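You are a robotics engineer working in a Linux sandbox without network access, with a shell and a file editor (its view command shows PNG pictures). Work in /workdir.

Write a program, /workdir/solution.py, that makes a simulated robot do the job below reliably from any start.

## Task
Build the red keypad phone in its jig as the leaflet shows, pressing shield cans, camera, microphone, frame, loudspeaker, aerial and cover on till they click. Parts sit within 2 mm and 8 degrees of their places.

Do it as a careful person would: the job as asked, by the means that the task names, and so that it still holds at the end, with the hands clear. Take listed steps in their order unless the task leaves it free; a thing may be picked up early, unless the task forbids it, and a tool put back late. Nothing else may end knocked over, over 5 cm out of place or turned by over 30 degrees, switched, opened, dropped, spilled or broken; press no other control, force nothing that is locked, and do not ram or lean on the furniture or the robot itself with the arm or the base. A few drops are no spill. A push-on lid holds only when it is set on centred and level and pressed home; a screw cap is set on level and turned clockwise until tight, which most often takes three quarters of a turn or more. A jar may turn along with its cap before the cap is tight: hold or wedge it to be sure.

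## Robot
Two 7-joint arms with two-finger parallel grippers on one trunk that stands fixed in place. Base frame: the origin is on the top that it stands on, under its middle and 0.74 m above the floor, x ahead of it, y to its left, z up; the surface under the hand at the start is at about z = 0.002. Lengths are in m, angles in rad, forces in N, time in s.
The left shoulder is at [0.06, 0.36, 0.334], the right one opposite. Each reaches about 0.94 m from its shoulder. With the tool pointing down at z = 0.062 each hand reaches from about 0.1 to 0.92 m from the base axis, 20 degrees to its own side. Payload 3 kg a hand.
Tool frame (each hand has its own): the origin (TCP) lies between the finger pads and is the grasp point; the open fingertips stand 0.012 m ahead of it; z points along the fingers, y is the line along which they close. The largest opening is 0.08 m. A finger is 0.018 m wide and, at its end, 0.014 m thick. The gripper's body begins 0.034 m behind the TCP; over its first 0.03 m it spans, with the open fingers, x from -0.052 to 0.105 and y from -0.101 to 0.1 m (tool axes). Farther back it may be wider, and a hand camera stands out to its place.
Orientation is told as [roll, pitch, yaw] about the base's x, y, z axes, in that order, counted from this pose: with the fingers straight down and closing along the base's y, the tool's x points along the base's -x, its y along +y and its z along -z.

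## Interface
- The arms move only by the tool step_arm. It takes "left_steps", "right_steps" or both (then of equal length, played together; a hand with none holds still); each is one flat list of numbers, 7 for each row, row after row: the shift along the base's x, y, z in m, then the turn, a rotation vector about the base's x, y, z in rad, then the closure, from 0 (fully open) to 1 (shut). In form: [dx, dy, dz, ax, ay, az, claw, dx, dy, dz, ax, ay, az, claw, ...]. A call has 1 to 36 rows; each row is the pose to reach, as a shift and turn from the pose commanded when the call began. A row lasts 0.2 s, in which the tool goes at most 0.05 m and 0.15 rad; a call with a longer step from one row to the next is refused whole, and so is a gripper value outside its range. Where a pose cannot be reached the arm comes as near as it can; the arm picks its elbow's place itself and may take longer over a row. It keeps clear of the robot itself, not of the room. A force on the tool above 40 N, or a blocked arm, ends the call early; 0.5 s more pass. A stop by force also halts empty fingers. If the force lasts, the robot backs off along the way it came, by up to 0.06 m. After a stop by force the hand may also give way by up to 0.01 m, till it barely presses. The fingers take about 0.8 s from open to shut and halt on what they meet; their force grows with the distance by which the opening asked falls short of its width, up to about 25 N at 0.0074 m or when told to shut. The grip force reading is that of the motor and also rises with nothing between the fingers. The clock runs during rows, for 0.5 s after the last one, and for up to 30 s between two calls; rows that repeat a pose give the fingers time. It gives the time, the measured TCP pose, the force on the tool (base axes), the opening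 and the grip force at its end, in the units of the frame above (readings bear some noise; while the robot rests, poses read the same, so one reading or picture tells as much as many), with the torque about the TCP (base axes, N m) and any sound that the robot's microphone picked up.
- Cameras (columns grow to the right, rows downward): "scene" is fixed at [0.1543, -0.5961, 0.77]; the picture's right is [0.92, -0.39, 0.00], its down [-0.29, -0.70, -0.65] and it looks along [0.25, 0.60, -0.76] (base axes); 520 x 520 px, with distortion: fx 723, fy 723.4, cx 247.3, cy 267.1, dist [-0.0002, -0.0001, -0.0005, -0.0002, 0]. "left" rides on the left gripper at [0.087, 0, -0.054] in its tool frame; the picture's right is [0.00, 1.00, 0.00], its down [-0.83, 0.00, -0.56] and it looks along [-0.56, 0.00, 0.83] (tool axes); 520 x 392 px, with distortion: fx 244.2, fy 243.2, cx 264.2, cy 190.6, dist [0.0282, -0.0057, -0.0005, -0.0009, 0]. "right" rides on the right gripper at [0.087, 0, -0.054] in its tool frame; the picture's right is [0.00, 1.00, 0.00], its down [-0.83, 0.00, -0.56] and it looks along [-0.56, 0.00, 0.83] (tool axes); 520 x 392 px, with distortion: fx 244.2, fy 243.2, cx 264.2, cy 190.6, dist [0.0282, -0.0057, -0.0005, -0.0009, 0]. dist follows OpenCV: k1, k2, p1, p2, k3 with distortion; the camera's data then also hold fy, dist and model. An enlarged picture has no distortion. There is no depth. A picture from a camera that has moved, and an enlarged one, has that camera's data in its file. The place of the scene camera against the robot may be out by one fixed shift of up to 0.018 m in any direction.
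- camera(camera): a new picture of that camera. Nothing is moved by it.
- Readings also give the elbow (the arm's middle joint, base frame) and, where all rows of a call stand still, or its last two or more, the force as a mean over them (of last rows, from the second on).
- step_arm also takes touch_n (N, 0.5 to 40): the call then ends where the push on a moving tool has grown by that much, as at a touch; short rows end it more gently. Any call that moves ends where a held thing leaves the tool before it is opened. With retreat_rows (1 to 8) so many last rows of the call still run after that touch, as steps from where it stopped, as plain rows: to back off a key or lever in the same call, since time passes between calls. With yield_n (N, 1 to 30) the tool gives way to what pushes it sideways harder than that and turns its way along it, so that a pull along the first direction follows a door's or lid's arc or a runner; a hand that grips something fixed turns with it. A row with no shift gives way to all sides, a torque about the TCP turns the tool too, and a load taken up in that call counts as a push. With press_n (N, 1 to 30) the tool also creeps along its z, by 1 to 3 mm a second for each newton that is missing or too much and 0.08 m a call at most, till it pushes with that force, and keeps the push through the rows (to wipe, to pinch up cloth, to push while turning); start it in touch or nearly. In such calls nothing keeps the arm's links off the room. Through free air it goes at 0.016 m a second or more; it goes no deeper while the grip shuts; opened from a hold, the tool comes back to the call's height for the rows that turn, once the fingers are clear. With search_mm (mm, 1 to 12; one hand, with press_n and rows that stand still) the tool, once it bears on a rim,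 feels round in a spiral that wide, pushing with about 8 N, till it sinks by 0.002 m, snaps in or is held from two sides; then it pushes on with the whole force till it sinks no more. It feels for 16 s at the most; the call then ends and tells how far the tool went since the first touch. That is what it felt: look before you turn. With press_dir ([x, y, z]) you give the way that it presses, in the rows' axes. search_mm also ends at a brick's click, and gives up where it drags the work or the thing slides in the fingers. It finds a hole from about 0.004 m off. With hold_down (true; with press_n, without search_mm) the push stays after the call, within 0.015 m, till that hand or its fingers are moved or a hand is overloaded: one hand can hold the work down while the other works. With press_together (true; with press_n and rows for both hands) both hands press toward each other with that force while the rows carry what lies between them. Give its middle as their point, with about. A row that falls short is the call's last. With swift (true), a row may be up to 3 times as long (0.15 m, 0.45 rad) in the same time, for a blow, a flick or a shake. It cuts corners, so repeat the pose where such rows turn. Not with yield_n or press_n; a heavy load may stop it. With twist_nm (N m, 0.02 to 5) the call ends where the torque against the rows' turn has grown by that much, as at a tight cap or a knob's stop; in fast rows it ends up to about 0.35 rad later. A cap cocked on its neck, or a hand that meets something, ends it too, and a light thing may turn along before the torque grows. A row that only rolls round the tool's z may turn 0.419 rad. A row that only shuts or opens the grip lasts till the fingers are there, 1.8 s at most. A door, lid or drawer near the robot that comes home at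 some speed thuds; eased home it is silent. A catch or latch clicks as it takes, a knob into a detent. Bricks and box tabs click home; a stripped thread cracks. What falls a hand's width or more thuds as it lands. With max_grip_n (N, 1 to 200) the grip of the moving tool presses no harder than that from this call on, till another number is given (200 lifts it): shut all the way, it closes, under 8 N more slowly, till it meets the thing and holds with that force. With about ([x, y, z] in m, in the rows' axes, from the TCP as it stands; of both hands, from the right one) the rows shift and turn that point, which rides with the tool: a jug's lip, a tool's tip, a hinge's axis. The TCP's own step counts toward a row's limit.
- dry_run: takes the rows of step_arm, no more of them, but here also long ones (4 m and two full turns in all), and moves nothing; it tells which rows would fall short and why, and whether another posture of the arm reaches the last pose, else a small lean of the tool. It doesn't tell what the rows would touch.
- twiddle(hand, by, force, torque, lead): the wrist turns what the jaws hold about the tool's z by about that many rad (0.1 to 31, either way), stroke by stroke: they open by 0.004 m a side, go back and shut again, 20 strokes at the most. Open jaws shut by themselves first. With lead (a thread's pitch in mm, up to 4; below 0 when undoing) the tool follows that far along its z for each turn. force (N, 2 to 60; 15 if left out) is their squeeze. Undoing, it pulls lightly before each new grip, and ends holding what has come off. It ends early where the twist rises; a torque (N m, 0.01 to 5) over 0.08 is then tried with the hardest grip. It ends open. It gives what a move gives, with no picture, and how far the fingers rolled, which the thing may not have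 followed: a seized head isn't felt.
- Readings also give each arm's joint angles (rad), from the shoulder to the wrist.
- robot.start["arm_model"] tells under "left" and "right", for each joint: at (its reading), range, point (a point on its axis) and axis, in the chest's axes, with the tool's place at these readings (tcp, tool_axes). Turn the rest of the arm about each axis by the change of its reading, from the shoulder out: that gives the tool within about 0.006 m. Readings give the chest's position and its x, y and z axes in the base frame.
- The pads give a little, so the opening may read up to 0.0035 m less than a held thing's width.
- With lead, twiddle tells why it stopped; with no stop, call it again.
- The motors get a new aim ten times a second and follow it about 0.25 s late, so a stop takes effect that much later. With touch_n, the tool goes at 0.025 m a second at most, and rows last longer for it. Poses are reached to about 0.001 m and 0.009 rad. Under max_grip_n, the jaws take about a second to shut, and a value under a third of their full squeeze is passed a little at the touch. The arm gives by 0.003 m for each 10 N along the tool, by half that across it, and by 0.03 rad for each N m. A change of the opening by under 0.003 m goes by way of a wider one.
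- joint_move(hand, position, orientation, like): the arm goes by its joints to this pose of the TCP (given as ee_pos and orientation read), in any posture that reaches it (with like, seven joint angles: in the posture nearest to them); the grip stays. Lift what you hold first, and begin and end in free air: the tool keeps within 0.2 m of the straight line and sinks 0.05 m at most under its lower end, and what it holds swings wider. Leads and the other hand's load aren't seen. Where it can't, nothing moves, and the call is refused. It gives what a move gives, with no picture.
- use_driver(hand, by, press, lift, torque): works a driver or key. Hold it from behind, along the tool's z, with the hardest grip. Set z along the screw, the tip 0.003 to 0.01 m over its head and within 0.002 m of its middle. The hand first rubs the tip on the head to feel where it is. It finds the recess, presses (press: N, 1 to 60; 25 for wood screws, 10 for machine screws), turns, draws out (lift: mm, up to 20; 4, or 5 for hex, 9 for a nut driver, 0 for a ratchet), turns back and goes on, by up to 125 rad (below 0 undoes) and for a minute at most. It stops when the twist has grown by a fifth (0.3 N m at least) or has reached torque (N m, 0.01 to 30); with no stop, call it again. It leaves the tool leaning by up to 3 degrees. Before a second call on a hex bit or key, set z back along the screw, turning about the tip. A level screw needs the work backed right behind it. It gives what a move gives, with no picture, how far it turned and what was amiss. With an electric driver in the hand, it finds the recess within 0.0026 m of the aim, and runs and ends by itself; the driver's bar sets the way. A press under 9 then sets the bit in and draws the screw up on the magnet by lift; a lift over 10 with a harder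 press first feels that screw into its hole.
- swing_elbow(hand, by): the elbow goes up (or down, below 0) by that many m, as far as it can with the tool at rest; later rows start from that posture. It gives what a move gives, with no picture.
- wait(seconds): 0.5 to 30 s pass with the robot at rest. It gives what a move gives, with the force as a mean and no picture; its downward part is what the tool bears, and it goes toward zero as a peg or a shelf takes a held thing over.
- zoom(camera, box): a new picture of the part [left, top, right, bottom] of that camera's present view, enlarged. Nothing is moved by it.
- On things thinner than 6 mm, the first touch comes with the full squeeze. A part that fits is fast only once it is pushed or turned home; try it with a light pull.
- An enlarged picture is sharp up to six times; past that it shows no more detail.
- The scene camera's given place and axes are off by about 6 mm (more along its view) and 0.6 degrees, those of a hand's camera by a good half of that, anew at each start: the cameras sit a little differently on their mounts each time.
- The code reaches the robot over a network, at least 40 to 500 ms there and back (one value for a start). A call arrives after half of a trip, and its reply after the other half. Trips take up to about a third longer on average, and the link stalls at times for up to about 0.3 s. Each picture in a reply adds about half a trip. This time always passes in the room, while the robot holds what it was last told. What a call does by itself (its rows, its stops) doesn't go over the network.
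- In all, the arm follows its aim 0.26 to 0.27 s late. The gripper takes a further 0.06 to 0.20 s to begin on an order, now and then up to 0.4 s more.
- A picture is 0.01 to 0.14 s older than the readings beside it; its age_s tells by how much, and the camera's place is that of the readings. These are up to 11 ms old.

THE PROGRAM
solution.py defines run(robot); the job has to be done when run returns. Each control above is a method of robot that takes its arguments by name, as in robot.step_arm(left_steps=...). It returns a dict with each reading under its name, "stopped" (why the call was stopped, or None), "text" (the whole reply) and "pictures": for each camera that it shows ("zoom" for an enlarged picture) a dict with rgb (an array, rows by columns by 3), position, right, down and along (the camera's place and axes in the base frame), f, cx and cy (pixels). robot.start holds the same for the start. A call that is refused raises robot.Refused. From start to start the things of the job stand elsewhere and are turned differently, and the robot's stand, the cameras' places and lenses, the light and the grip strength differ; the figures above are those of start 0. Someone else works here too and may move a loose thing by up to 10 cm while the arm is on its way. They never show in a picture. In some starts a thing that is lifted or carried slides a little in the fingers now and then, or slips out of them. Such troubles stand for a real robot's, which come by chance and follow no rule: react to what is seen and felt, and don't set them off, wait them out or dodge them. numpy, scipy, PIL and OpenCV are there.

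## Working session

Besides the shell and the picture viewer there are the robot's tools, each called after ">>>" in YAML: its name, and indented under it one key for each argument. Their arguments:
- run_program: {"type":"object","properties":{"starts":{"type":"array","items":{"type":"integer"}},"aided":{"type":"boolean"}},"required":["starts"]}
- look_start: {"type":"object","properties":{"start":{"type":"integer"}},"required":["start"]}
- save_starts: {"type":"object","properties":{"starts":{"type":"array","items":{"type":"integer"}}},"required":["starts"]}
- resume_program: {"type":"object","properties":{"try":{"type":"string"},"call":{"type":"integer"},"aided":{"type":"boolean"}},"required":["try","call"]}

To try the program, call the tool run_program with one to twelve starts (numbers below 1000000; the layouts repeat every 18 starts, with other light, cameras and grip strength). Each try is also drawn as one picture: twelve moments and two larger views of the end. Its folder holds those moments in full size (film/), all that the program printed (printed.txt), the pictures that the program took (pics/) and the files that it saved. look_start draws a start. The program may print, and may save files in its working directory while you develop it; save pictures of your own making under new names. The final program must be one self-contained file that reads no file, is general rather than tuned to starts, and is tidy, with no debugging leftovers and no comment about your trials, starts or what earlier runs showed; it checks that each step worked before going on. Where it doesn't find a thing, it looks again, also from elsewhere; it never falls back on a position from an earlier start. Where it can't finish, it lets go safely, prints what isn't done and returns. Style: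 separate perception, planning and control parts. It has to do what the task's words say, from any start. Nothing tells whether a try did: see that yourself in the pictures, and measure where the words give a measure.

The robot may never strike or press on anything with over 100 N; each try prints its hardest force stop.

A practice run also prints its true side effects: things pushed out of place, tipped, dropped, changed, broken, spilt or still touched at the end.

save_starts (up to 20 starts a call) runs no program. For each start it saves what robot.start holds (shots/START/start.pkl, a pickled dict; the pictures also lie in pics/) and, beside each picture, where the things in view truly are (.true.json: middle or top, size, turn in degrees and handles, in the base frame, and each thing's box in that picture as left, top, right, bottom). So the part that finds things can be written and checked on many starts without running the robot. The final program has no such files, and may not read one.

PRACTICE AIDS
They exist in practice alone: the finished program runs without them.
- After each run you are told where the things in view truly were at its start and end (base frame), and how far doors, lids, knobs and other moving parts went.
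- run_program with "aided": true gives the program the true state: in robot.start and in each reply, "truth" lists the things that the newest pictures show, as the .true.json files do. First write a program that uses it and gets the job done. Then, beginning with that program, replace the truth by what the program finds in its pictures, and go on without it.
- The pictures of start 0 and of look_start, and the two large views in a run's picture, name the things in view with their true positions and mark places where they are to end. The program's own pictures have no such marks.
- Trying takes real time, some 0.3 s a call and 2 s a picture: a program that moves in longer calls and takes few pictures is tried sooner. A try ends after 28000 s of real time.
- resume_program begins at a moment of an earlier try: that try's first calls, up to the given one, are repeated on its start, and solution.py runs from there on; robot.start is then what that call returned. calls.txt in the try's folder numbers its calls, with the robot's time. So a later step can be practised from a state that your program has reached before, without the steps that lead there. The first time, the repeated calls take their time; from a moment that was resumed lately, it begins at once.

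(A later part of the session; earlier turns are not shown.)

```bash
cd /workdir && wc -l src/*.py && ls
```

```text
   101 src/a_base.py
   290 src/b_models.py
   124 src/b_parts.py
   285 src/c_see.py
   191 src/d_find.py
   284 src/d_survey.py
    95 src/e_kin.py
   285 src/f_plan.py
   445 src/f_task.py
   302 src/g_hand.py
   503 src/h_job.py
  2905 total
__pycache__
dev
pics
runs
shots
solution.py
src
start0
surveys
tmp
```

```bash
cd /workdir && cat src/h_job.py
```

```text
# ======================================================================================
# The job
# ======================================================================================

WALLS = (425.0, 525.0)  # the far and the left wall are no nearer than this to the jig's middle
LEAFLET = 170.0  # nor is the leaflet's foot
MOST_TRIES = 16  # for each part
CLOSE_LOOK = 190.0  # the camera's height when it first searches round the place where a part was lost
STEEP_VIEW, SIDE_VIEW = (205, 0.17), (115, 0.7)  # the camera's height over a thing, and its angle to the vertical


class Builder:
    def __init__(self, robot):
        self.link, self.room, self.bench = Link(robot), Room(), Bench()
        self.arms = Arms(self.link, self.room)

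    # ---------------------------------------------------------------- looking round

    def assume_room(self, far_wall, left_wall, leaflet):
        slope = LEAFLET_SLOPE * (self.room.ground[..., 0] - leaflet)
        self.room.furnish(far_wall, left_wall, np.clip(slope, 0, TALLEST))

    def overview(self, x, y, height=STATION_HEIGHT):
        """A wide picture of the bench round the spot, and enlarged ones."""
        choice = station(self.arms.free(), x, y, height)
        if choice is None:
            raise Trouble("no hand gets to a place to look from")
        hand = self.arms.use(choice[0])
        hand.open_up()
        hand.go(choice[1])
        return hand.overview()

    @staticmethod
    def sheet(tiles):
        eye = tiles[0].camera[:3, 3]
        return Sheet(tiles, eye + [10, 0, 0], np.array([0.65, 0.88]) * eye[2], eye[2] / 620)

    def survey(self):
        """Finds the jig, looks at the whole bench, calibrates the cameras, and finds all that lies there."""
        left, right = (hand.tool[1, 3] for hand in self.arms.hands)
        for hand in self.arms.hands:
            hand.shift((min(0, 400 - hand.tool[0, 3]), 0, 380 - hand.tool[2, 3]))
        self.assume_room(690, max(left + 150, 530), 430)
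        self.arms.choose_parking((300, (left + right) / 2))
        looks = []
        for aside in (50, -200, 250, 50):
            look = self.attempt(self.overview, 250, (left + right) / 2 + aside)
            looks += [look] if look else []
            if look and self.bench.find_jig([self.sheet(look[1])]):
                break
        else:
            raise Trouble("the jig is not to be seen")
        x, y = self.bench.jig.pose[:2, 3]
        self.assume_room(x + WALLS[0], y + WALLS[1], x + LEAFLET)
        self.arms.choose_parking((x, y))
        looks += filter(None, [self.attempt(self.overview, x + dx, y + dy) for dx, dy in STATIONS[:-1]])
        self.calibrate()
        self.bench.take_stock([self.sheet(tiles) for _, tiles in looks])
        self.bench.ground = Ground([wide for wide, _ in looks])
        heights = self.bench.ground.tall_things(self.bench.things(), self.room.ground)
        self.room.furnish(x + WALLS[0], y + WALLS[1], heights)
        return True

    def look_at_jig(self, hand, T):
        self.arms.use(hand).go(T)
        if not len(hand.eye.blues):
            hand.zoom(PICTURE / 2, 1)
        return hand.look(self.bench.jig.pose[:3, 3] + 10 * UP, 75)

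    def calibrate(self):
        """Calibrates the cameras on the jig. A hand that hardly gets round the jig is kept for need."""
        jig = self.bench.jig
        rounds = {hand: calibration_poses(hand, jig) for hand in self.arms.free()}
        enough = min(9, max(map(len, rounds.values())))
        for hand in sorted(rounds, key=lambda hand: hand.reluctance):
            poses = rounds[hand] if len(rounds[hand]) >= enough or self.arms.unfit else []
            views = list(filter(None, [self.attempt(self.look_at_jig, hand, T) for T in poses]))
            result = calibrate(jig.model, jig.pose, views) if len(views) > 2 else None
            log("calibrated", hand.side, len(views), result and (desc(result.pose), "sup %.2f" % result.support), (inverse(NOMINAL_MOUNT) @ hand.eye.mount)[:3, 3], 1000 * rotvec(inverse(NOMINAL_MOUNT) @ hand.eye.mount), "%.4f" % hand.eye.focal_gain, np.std(hand.eye.differences or [[0]], axis=0)[:3])
            keep("calibration_" + hand.side, views, jig=jig.pose)
            if result and result.support > 0.5:
                jig.pose = result.pose
            else:
                self.arms.unfit.append(hand)
                hand.reluctance += 20

    def search(self, part):
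        """Takes the next lead for a part that is not where it was thought to be, or looks for new ones."""
        if part.leads:
            part.pose = part.leads.pop(0)
            return
        middle, last = self.bench.jig.pose[:2, 3], part.pose
        near = middle if last is None else last[:2, 3]
        spots = sorted(middle + np.array(STATIONS), key=lambda spot: np.linalg.norm(spot - near))
        sheets = []
        for spot in [(*near, CLOSE_LOOK)] * (last is not None) + spots:
            look = self.attempt(self.overview, *spot)
            if look:
                sheets.insert(0, self.sheet(look[1]))
                if self.bench.find_part(part, sheets[:1], 0.5) > 0.5:
                    return
        if not self.bench.find_part(part, sheets, 0.2):
            raise Trouble(f"the {part.name} is not to be seen")

    # ---------------------------------------------------------------- measuring

    @staticmethod
    def look_from(hand, point, yaw, height, slant, unlike=None):
        T = vantage(hand, point, yaw, height, slant, unlike)
        if T is None:
            raise Trouble(f"the {hand.side} hand cannot look there")
        hand.go(T)

    @staticmethod
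    def look_at(hand, part, T, spare=3.0):
        return hand.look(apply(T, (0, 0, part.model.size[2] / 2)), min(1.1 * part.model.radius + spare, 70 + spare))

    def update(self, part, hand):
        """Corrects a loose part's pose by a look from where the hand is."""
        merit, T = locate(part.model, part.pose, self.look_at(hand, part, part.pose, 14))
        log("   neighbour", part.name, "%.2f" % merit, desc(inverse(part.pose) @ T))
        if merit > 0.25:
            part.pose = T

    def pin_down(self, part, hand, yaw):
        """Measures a loose part from two sides. Returns the pictures; None if they do not show it clearly."""
        thought = part.pose
        yaw += (0, 1.6, -1.6)[len(part.misses) % 3]
        hand.open_up()
        self.look_from(hand, thought[:3, 3], yaw, STEEP_VIEW[0], max(STEEP_VIEW[1], part.model.radius / 260))
        views = [self.look_at(hand, part, thought, 14)]
        merit, T = max((locate(model, thought, views[0]) for model in part.likely_guises), key=lambda lead: lead[0])
        log("   steep %.2f" % merit, desc(inverse(thought) @ T))
        keep("steep_" + part.name, views[:merit < 0.3], T=thought)
        score = 0.0
        if merit > 0.12:
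            if apart(T, thought) > 10:
                views = [self.look_at(hand, part, T, 14)]
            for other in self.bench.close_to(part, T):
                self.update(other, hand)
            self.look_from(hand, T[:3, 3], yaw, *SIDE_VIEW, unlike=views[0])
            views.append(self.look_at(hand, part, T, 10))
            model, T = self.bench.guise_at(part, T, views) if len(part.likely_guises) > 1 else (part.model, T)
            cover = self.bench.neighbours(part, T)
            result = measure(model, T, views, cover)
            score = result.score
            log("   found", "guise %d" % part.guises.index(model), desc(result.pose), "sup %.2f like %.2f" % (result.support, result.likeness), "|", truth_of(part))
            keep("found_" + part.name, views, T=T, result=result.pose)
            if score > 0.6 - 0.07 * part.doubts:
                part.model = model
                levels = part.rest, np.median(self.bench.heights_under(part, result.pose))
                part.pose = model.turned_to(laid_flat(model, result.pose, views, levels, cover), yaw_of(thought))
                part.misses, part.doubts, part.leads = [], 0, []
                return views
        part.misses.append(thought)
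        part.doubts = (part.doubts + 1) % 3 if score > 0.25 + 0.15 * part.doubts else 0
        if not part.doubts:
            self.search(part)
        return None

    def inspect(self, part):
        """Measures a part that has been let go at its place, and the parts that carry it. False if it is not there."""
        hand, looks = self.arms.working, []
        hand.open_up()
        for height, slant in (SIDE_VIEW, STEEP_VIEW):
            if looks or apart(hand.tool, part.place) > 45 or hand.tool[2, 3] > TRAVEL_HEIGHT + 10:
                self.look_from(hand, part.place[:3, 3], hand.yaw, height, slant, looks[0][0] if looks else None)
            looks.append([self.look_at(hand, part, part.place, 6)])
            if part.model.radius < 60:
                looks[-1].append(hand.look(raised(self.bench.jig.pose, 20)[:3, 3], 62))
        keep("set_" + part.name, [*looks[0], *looks[1]], place=part.place, cover=[(p.name, p.pose) for p in self.bench.parts if p.fitted])
        part.pose = part.place
        self.bench.measure_hosts(part, looks)
        result = measure(part.model, part.place, [looks[1][0], looks[0][0]], self.bench.neighbours(part, part.place))
        seen = result.score > 0.35 and result.marks > 0.2
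        part.pose = result.pose if seen else part.place
        log("   RESULT", part.name, (inverse(part.place) @ part.model.turned_to(result.pose, yaw_of(part.place)))[:3, 3], np.degrees(rotvec(inverse(part.place) @ part.model.turned_to(result.pose, yaw_of(part.place)))), "misfit %.2f %.2f" % misfit(part), "sup %.2f like %.2f marks %.2f" % (result.support, result.likeness, result.marks), "|", truth_of(part))
        return seen

    def in_hand(self, hand, part, held):
        """The part's pose in the tool's frame."""
        view = self.look_at(hand, part, hand.tool @ held)
        result = measure_held(part.model, view, held)
        log("   held", (inverse(held) @ result.pose)[:3, 3], np.degrees(rotvec(inverse(held) @ result.pose)), "sup %.2f" % result.support, "w %.2f" % hand.opening)
        keep("held_" + part.name, [view], held=held, result=result.pose)
        return result.pose

    # ---------------------------------------------------------------- handling

    def pick(self, part, grasp):
        """Grips and lifts the part; returns its pose in the tool's frame."""
        hand, tool = grasp.hand, grasp.tool_at(part.pose)
        part.failed_grasps.append(tool)
        hand.go(hover(tool), tool, then=grasp.onward)
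        hand.set_opening(grasp.opening)
        hand.move_near(backed(tool, 8))
        if not hand.settle(raised(tool, 1.3 * grasp.grounded), 0.6, 0.3 if 2 < part.model.patches[0].z < 4.2 else 0.6):
            raise Trouble(f"the fingers meet something beside the {part.name}")
        if grasp.grounded:
            hand.touch_down(1)
        view = self.look_at(hand, part, part.pose)
        cover = self.bench.neighbours(part, part.pose)
        last = fit(part.model, part.pose, [view], 1.5, KNOWN, cover, part.pose)
        log("   before grip", (inverse(part.pose) @ last.pose)[:3, 3], "sup %.2f" % last.support, "F %.1f" % hand.push)
        if last.support < 0.4 or apart(last.pose, part.pose) > max(1.6, part.model.radius / 12):
            keep("moved_" + part.name, [view], T=part.pose)
            raise Trouble(f"the {part.name} has moved")
        lying = last.pose
        held = inverse(grasp.hold) if grasp.opening > 80 else inverse(view.tool) @ lying @ flat(0, 0, 0, grasp.turn)
        hand.set_opening(grasp.width - grasp.squeeze, rows=8)
        hand.move_near(backed(hand.tool, 10))
        if not hand.holds(grasp.width, grasp.squeeze):
            raise Trouble(f"the {part.name} is not in the fingers")
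        if part.tray and lying[2, 3] > 10 and not covers(self.bench.jig.model, self.bench.jig.pose, lying[:3, 3]):
            self.bench.stands.append((part.model, at_height(levelled(lying), 13.3 - part.model.size[2])))
        return held

    def lay(self, part, grasp, held, goal):
        """Carries the part to the goal and lets it go."""
        hand, things = grasp.hand, self.bench.things(but=[part])

        def release():
            return release_pose(part, grasp, held, goal, things, self.bench.ground)

        load = np.vstack([part.model.rim(held)[::4], finger_points(grasp.width, grasp.width)[::40]])
        hand.planner.carry(load, carrying_height(things, load, (hand.tool, release())))
        try:
            hand.rise()
            held = self.in_hand(hand, part, held)
            hand.go(hover(release(), hand.planner.floor), release(), hover(retreat(part, grasp, release())))
            hand.move_near(raised(release(), 5))
            held = self.in_hand(hand, part, held)
            if not any(hand.settle(raised(release(), spare), 0.3, 0.5) for spare in (0, 1.2, 2.4)):
                raise Trouble(f"the {part.name} meets something")
            log("   release at", (inverse(goal) @ release() @ held)[:3, 3], "F %.1f" % hand.push)
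        finally:
            part.pose = hand.tool @ held @ flat(0, 0, 0, -grasp.turn)
        hand.set_opening(FULL_OPENING if grasp.roll_over else grasp.width + SPARE - 1)
        hand.planner.carry()
        if grasp.roll_over:
            part.pose = goal
        hand.move_near(retreat(part, grasp, hand.tool))

    def carry(self, part, grasp, goal):
        """Takes the part to the goal. If that fails while it is still in the fingers, it is laid back."""
        origin = part.pose @ flat(0, 0, 0, grasp.turn)
        held = self.pick(part, grasp)
        part.clicked = False
        self.link.has_heard("snap")
        try:
            self.lay(part, grasp, held, goal)
        except Trouble:
            if grasp.hand.holds(grasp.width, grasp.squeeze):
                self.lay(part, grasp, held, origin)
            else:
                part.placed = part.face_up and misfit(part)[0] < 3
                self.bench.drop(part)
            raise
        part.failed_grasps.pop()

    def plan(self, part, ways, start, goal):
        things = self.bench.things(but=[part])
        self.room.strew(things, self.bench.ground)
        return best_grasp(part, ways, start, goal, self.arms.free(), things, self.bench.ground)

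    def places_on_mat(self, part, near, margin):
        return free_places(part, near, margin, self.bench.things(but=[part]), self.bench.ground, self.room)

    def plan_tip(self, part):
        """A grasp that tips the part over, and a free place on the mat for it to fall on."""
        goals = self.places_on_mat(part, part.pose, 32) if self.plan(part, tipping_grasps, part.pose, None) else ()
        plans = (plan for goal in goals for plan in [(self.plan(part, tipping_grasps, part.pose, goal), goal)] if plan[0])
        return min(itertools.islice(plans, 4), key=lambda plan: plan[0].cost, default=(None, None))

    def plan_aside(self, part):
        """A grasp and a free place on the mat from which the part can be fitted, or else tipped over."""
        ways, onward = (fitting_grasps, part.place) if part.face_up else (tipping_grasps, None)
        if self.plan(part, any_grasps, part.pose, None):
            for goal in self.places_on_mat(part, part.place, 22):
                grasp = self.plan(part, ways, goal, onward) and self.plan(part, any_grasps, part.pose, goal)
                if grasp:
                    return grasp, goal
        return None, None

    def move(self, part, aside=False):
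        """Takes the part to its place, or else to the mat. Tells whether it has gone to its place."""
        views, seen_by = None, []
        for _ in range(10):
            if part.pose is None:
                self.search(part)
            if views and part.face_up and part.clicked and lies_in_place(part):
                return True
            grasp, goal = None, part.mouth
            if not aside:
                grasp, goal = (self.plan(part, fitting_grasps, part.pose, goal), goal) if part.face_up else self.plan_tip(part)
            direct = grasp is not None and part.face_up
            part.handled |= bool(views) and (not grasp or grasp.hand.eye in seen_by)
            if views and not grasp and not aside and self.draw_out(part):
                return False
            if not grasp:
                grasp, goal = self.plan_aside(part)
            log("  plan", part.name, desc(part.pose), "direct" if direct else "aside", grasp and (grasp.hand.side, grasp.grip.axis, "cost %.1f open %.0f turn %.0f" % (grasp.cost, grasp.opening, np.degrees(grasp.turn)), desc(grasp.hold @ grasp.skew @ FINGERS_DOWN)))
            if views and not grasp:
                return self.shove(part)
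            if views and grasp.hand.eye in seen_by:
                self.arms.use(grasp.hand)
                self.carry(part, grasp, goal)
                return direct
            views = self.pin_down(part, *self.onlooker(part, grasp))
            seen_by = [*seen_by, views[0].eye] if views else []
        raise Trouble(f"the {part.name} cannot be pinned down")

    def onlooker(self, part, grasp):
        """The hand that is to measure the part, and its yaw."""
        if grasp:
            return self.arms.use(grasp.hand), yaw_of(grasp.tool_at(part.pose) @ FINGERS_DOWN)
        options = [(hand.reluctance, hand, vantage(hand, part.pose[:3, 3], 0.0, *SIDE_VIEW)) for hand in self.arms.free()]
        choice = cheapest([option for option in options if option[2] is not None])
        if choice is None:
            raise Trouble(f"the {part.name} is out of reach")
        return self.arms.use(choice[0]), yaw_of(choice[1] @ FINGERS_DOWN)

    def reach_for(self, choice, opening=0.0):
        """Brings the chosen hand along its way."""
        if choice is None:
            raise Trouble("no hand gets there")
        hand, *poses = choice
        self.arms.use(hand).go(*poses)
        hand.set_opening(opening)
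        for T in poses[1:]:
            hand.move_near(T)
        return hand

    def touch(self, part, spot, axis):
        """Brings a hand's shut fingers just over a spot on the part."""
        things = self.bench.things(but=[part])
        return self.reach_for(fingertip_on(self.arms.free(), spot, axis, things, self.bench.ground))

    def shove(self, part):
        """Shifts a part that cannot be gripped where it lies. Tells whether it has gone to its place."""
        if part.face_up and lies_near_place(part):
            self.nudge(part)
            return True
        ways = (self.slide_aside, self.push_aside)[::1 if self.bench.lies_on_a_part(part) else -1]
        if not any(way(part, self.bench.things(but=[part])) for way in ways):
            raise Trouble(f"there is no way to grip the {part.name}")
        return False

    def slide_aside(self, part, things):
        goal = roomier_place(part, things, self.bench.ground)
        log("  slide to", goal is not None and desc(goal))
        if goal is not None:
            self.slide(part, goal)
        return goal is not None

    def push_aside(self, part, things):
        choice, shift = pushing(part, self.arms.free(), things, self.bench.ground)
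        log("  push", choice and desc(choice[-1] @ FINGERS_DOWN), shift)
        if choice:
            self.reach_for(choice).drag(shift)
            part.pose = shifted(part.pose, shift)
        return bool(choice)

    def draw_out(self, part):
        """Gets a part away from an arm's base, with its tray if it stands on one. False if there is no way to."""
        hands, tray = self.arms.free(), part.tray
        away = from_base(hands, part.pose)
        if np.linalg.norm(away) > NEAR_BASE:
            return False
        if self.bench.stands_on_tray(part):
            return not tray.hauled and self.haul(tray, unit(away))
        choice = raking(part, hands, self.bench.things(but=[part]), self.bench.ground)
        log("  rake", choice and (choice[0].side, desc(choice[-1] @ FINGERS_DOWN)))
        if choice:
            self.rake(part, choice)
        return bool(choice)

    def rake(self, part, choice):
        """Sets one open finger down beside the part, and pushes it by closing the fingers."""
        hand, _, outside, T = choice
        along = unit((T[:3, 3] - part.pose[:3, 3]) @ T[:3, 1] * T[:3, 1])
        try:
            self.reach_for(choice, FULL_OPENING).touch_down(1)
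            hand.set_opening(2 * part.model.radius + 6, rows=16)
            hand.set_opening(2 * part.model.radius + 14)
            part.pose = shifted(part.pose, (FULL_OPENING / 2 - part.model.radius - 6) * along)
        finally:
            if hand.tool[2, 3] < outside[2, 3] + 1:
                hand.shift((0, 0, 5), pace=3)
                hand.shift((outside - T)[:3, 3], pace=6)

    def haul(self, tray, away):
        """Draws the tray out by one of its empty pedestals. False if there is no way to."""
        stands = [(model, T) for model, T in self.bench.stands if model.radius < 20 and covers(tray.model, tray.pose, T[:3, 3])]
        choice, shift = hauling(tray, stands, away, self.arms.free(), self.bench.things(but=[tray]), self.bench.ground)
        log("  haul", choice and (choice[0].side, desc(choice[-1] @ FINGERS_DOWN)), shift)
        if choice:
            tray.hauled = True
            hand = self.reach_for(choice, 28)
            hand.set_opening(0, rows=8)
            log("   pedestal", hand.opening)
            before = hand.tool
            hand.shift(shift, pace=2)
            self.bench.move_with_load(tray, shifted(tray.pose, (hand.tool - before)[:3, 3] * [1, 1, 0]))
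            hand.set_opening(28)
            hand.shift((0, 0, 15), pace=5)
        return bool(choice)

    def slide(self, part, goal, wiggle=0.0):
        """Slides the part to the goal under the shut fingers."""
        start = levelled(part.pose)
        spot = part.press.spot if part.press else (0, 0, part.model.size[2])
        hand = self.touch(part, start @ pose(spot), np.argmax(part.model.size[:2]))
        hand.drag((goal[:3, 3] - start[:3, 3]) * [1, 1, 0], wrap(yaw_of(goal) - yaw_of(start)), wiggle)
        part.pose = goal

    def nudge(self, part):
        """Eases a part that lies on the rim of its pocket into it."""
        part.pose = part.model.turned_to(part.pose, yaw_of(part.place))
        part.nudges, part.presses = part.nudges + 1, 0
        self.slide(part, part.place, wiggle=0.8)

    def press(self, part):
        """Presses the part home with the shut fingers, harder each time. Tells whether it has been heard to click."""
        spot = part.place @ pose(part.press.spot)
        spot = raised(spot, CLICK_RISE + max(0, depth_in(self.bench.laid_after(part), self.bench.ground, spot[None, :3, 3])))
        hand = self.touch(part, spot, part.press.axis)
        clicked = hand.press(part.press.force * (1 + part.presses / 2))
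        hand.shift((0, 0, 8), pace=4)
        return clicked

    def seat(self, part):
        """Checks a part that was let go at its place. Tells whether it lies well; if not, it is eased in or given up."""
        seen = self.inspect(part)
        if seen and lies_in_place(part) and part.presses < 2:
            return True
        part.placed = seen and lies_near_place(part) and part.nudges % 3 < 2
        if part.placed:
            self.nudge(part)
        else:
            part.nudges += seen
            print(f"the {part.name} has not gone into its place")
        return False

    def click(self, part):
        """Presses a part that lies in the mouth of its pocket till it clicks. Tells whether it has."""
        part.clicked = part.clicked or self.link.has_heard("snap")
        if not part.clicked and self.seat(part):
            part.clicked = self.link.has_heard("snap") or self.press(part)
            part.presses = 0 if part.clicked else part.presses + 1
            if not part.clicked:
                print(f"the {part.name} has not clicked")
        return part.clicked

    def install(self, part):
        """One try at getting the part into its place."""
        if part.pose is None:
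            self.search(part)
        blocker = self.bench.blocker(part)
        if blocker:
            self.move(blocker, aside=True)
            return
        if not part.placed:
            part.placed, part.presses = self.move(part), 0
        if part.placed and (not part.press or self.click(part)) and self.seat(part):
            if part.press and (part.shaken or misfit(part)[1] > CLICK_RISE - 0.3):
                self.press(part)
            part.fitted, part.shaken = True, False
            part.pose = at_height(levelled(part.pose), part.place[2, 3])

    def attempt(self, step, *arguments):
        """Runs a step. If it runs into trouble, the hands let go and the result is None."""
        try:
            return step(*arguments)
        except Trouble as trouble:
            print(trouble)
            for hand in self.arms.hands:
                hand.let_go()
            return None

    def build(self):
        while self.bench.loose() and self.bench.loose()[0].tries < MOST_TRIES:
            part = self.bench.loose()[0]
            part.tries += 1
            log("==", part.name, "clock", self.link.reply["clock"])
            self.attempt(self.install, part)
            if self.link.has_knocked(self.bench.jig.pose[:3, 3], 170) | self.link.has_heard("pop"):
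                print("the phone has been shaken")
                self.bench.shake()

    def finish(self):
        for hand in self.arms.hands:
            self.attempt(self.arms.park, hand)
        missing = [part.name for part in self.bench.loose()]
        print("Not fitted: " + ", ".join(missing) if missing else "The phone is built.")
        log("clock", self.link.reply["clock"])


def run(robot):
    builder = Builder(robot)
    if builder.attempt(builder.survey):
        builder.build()
    builder.finish()
```

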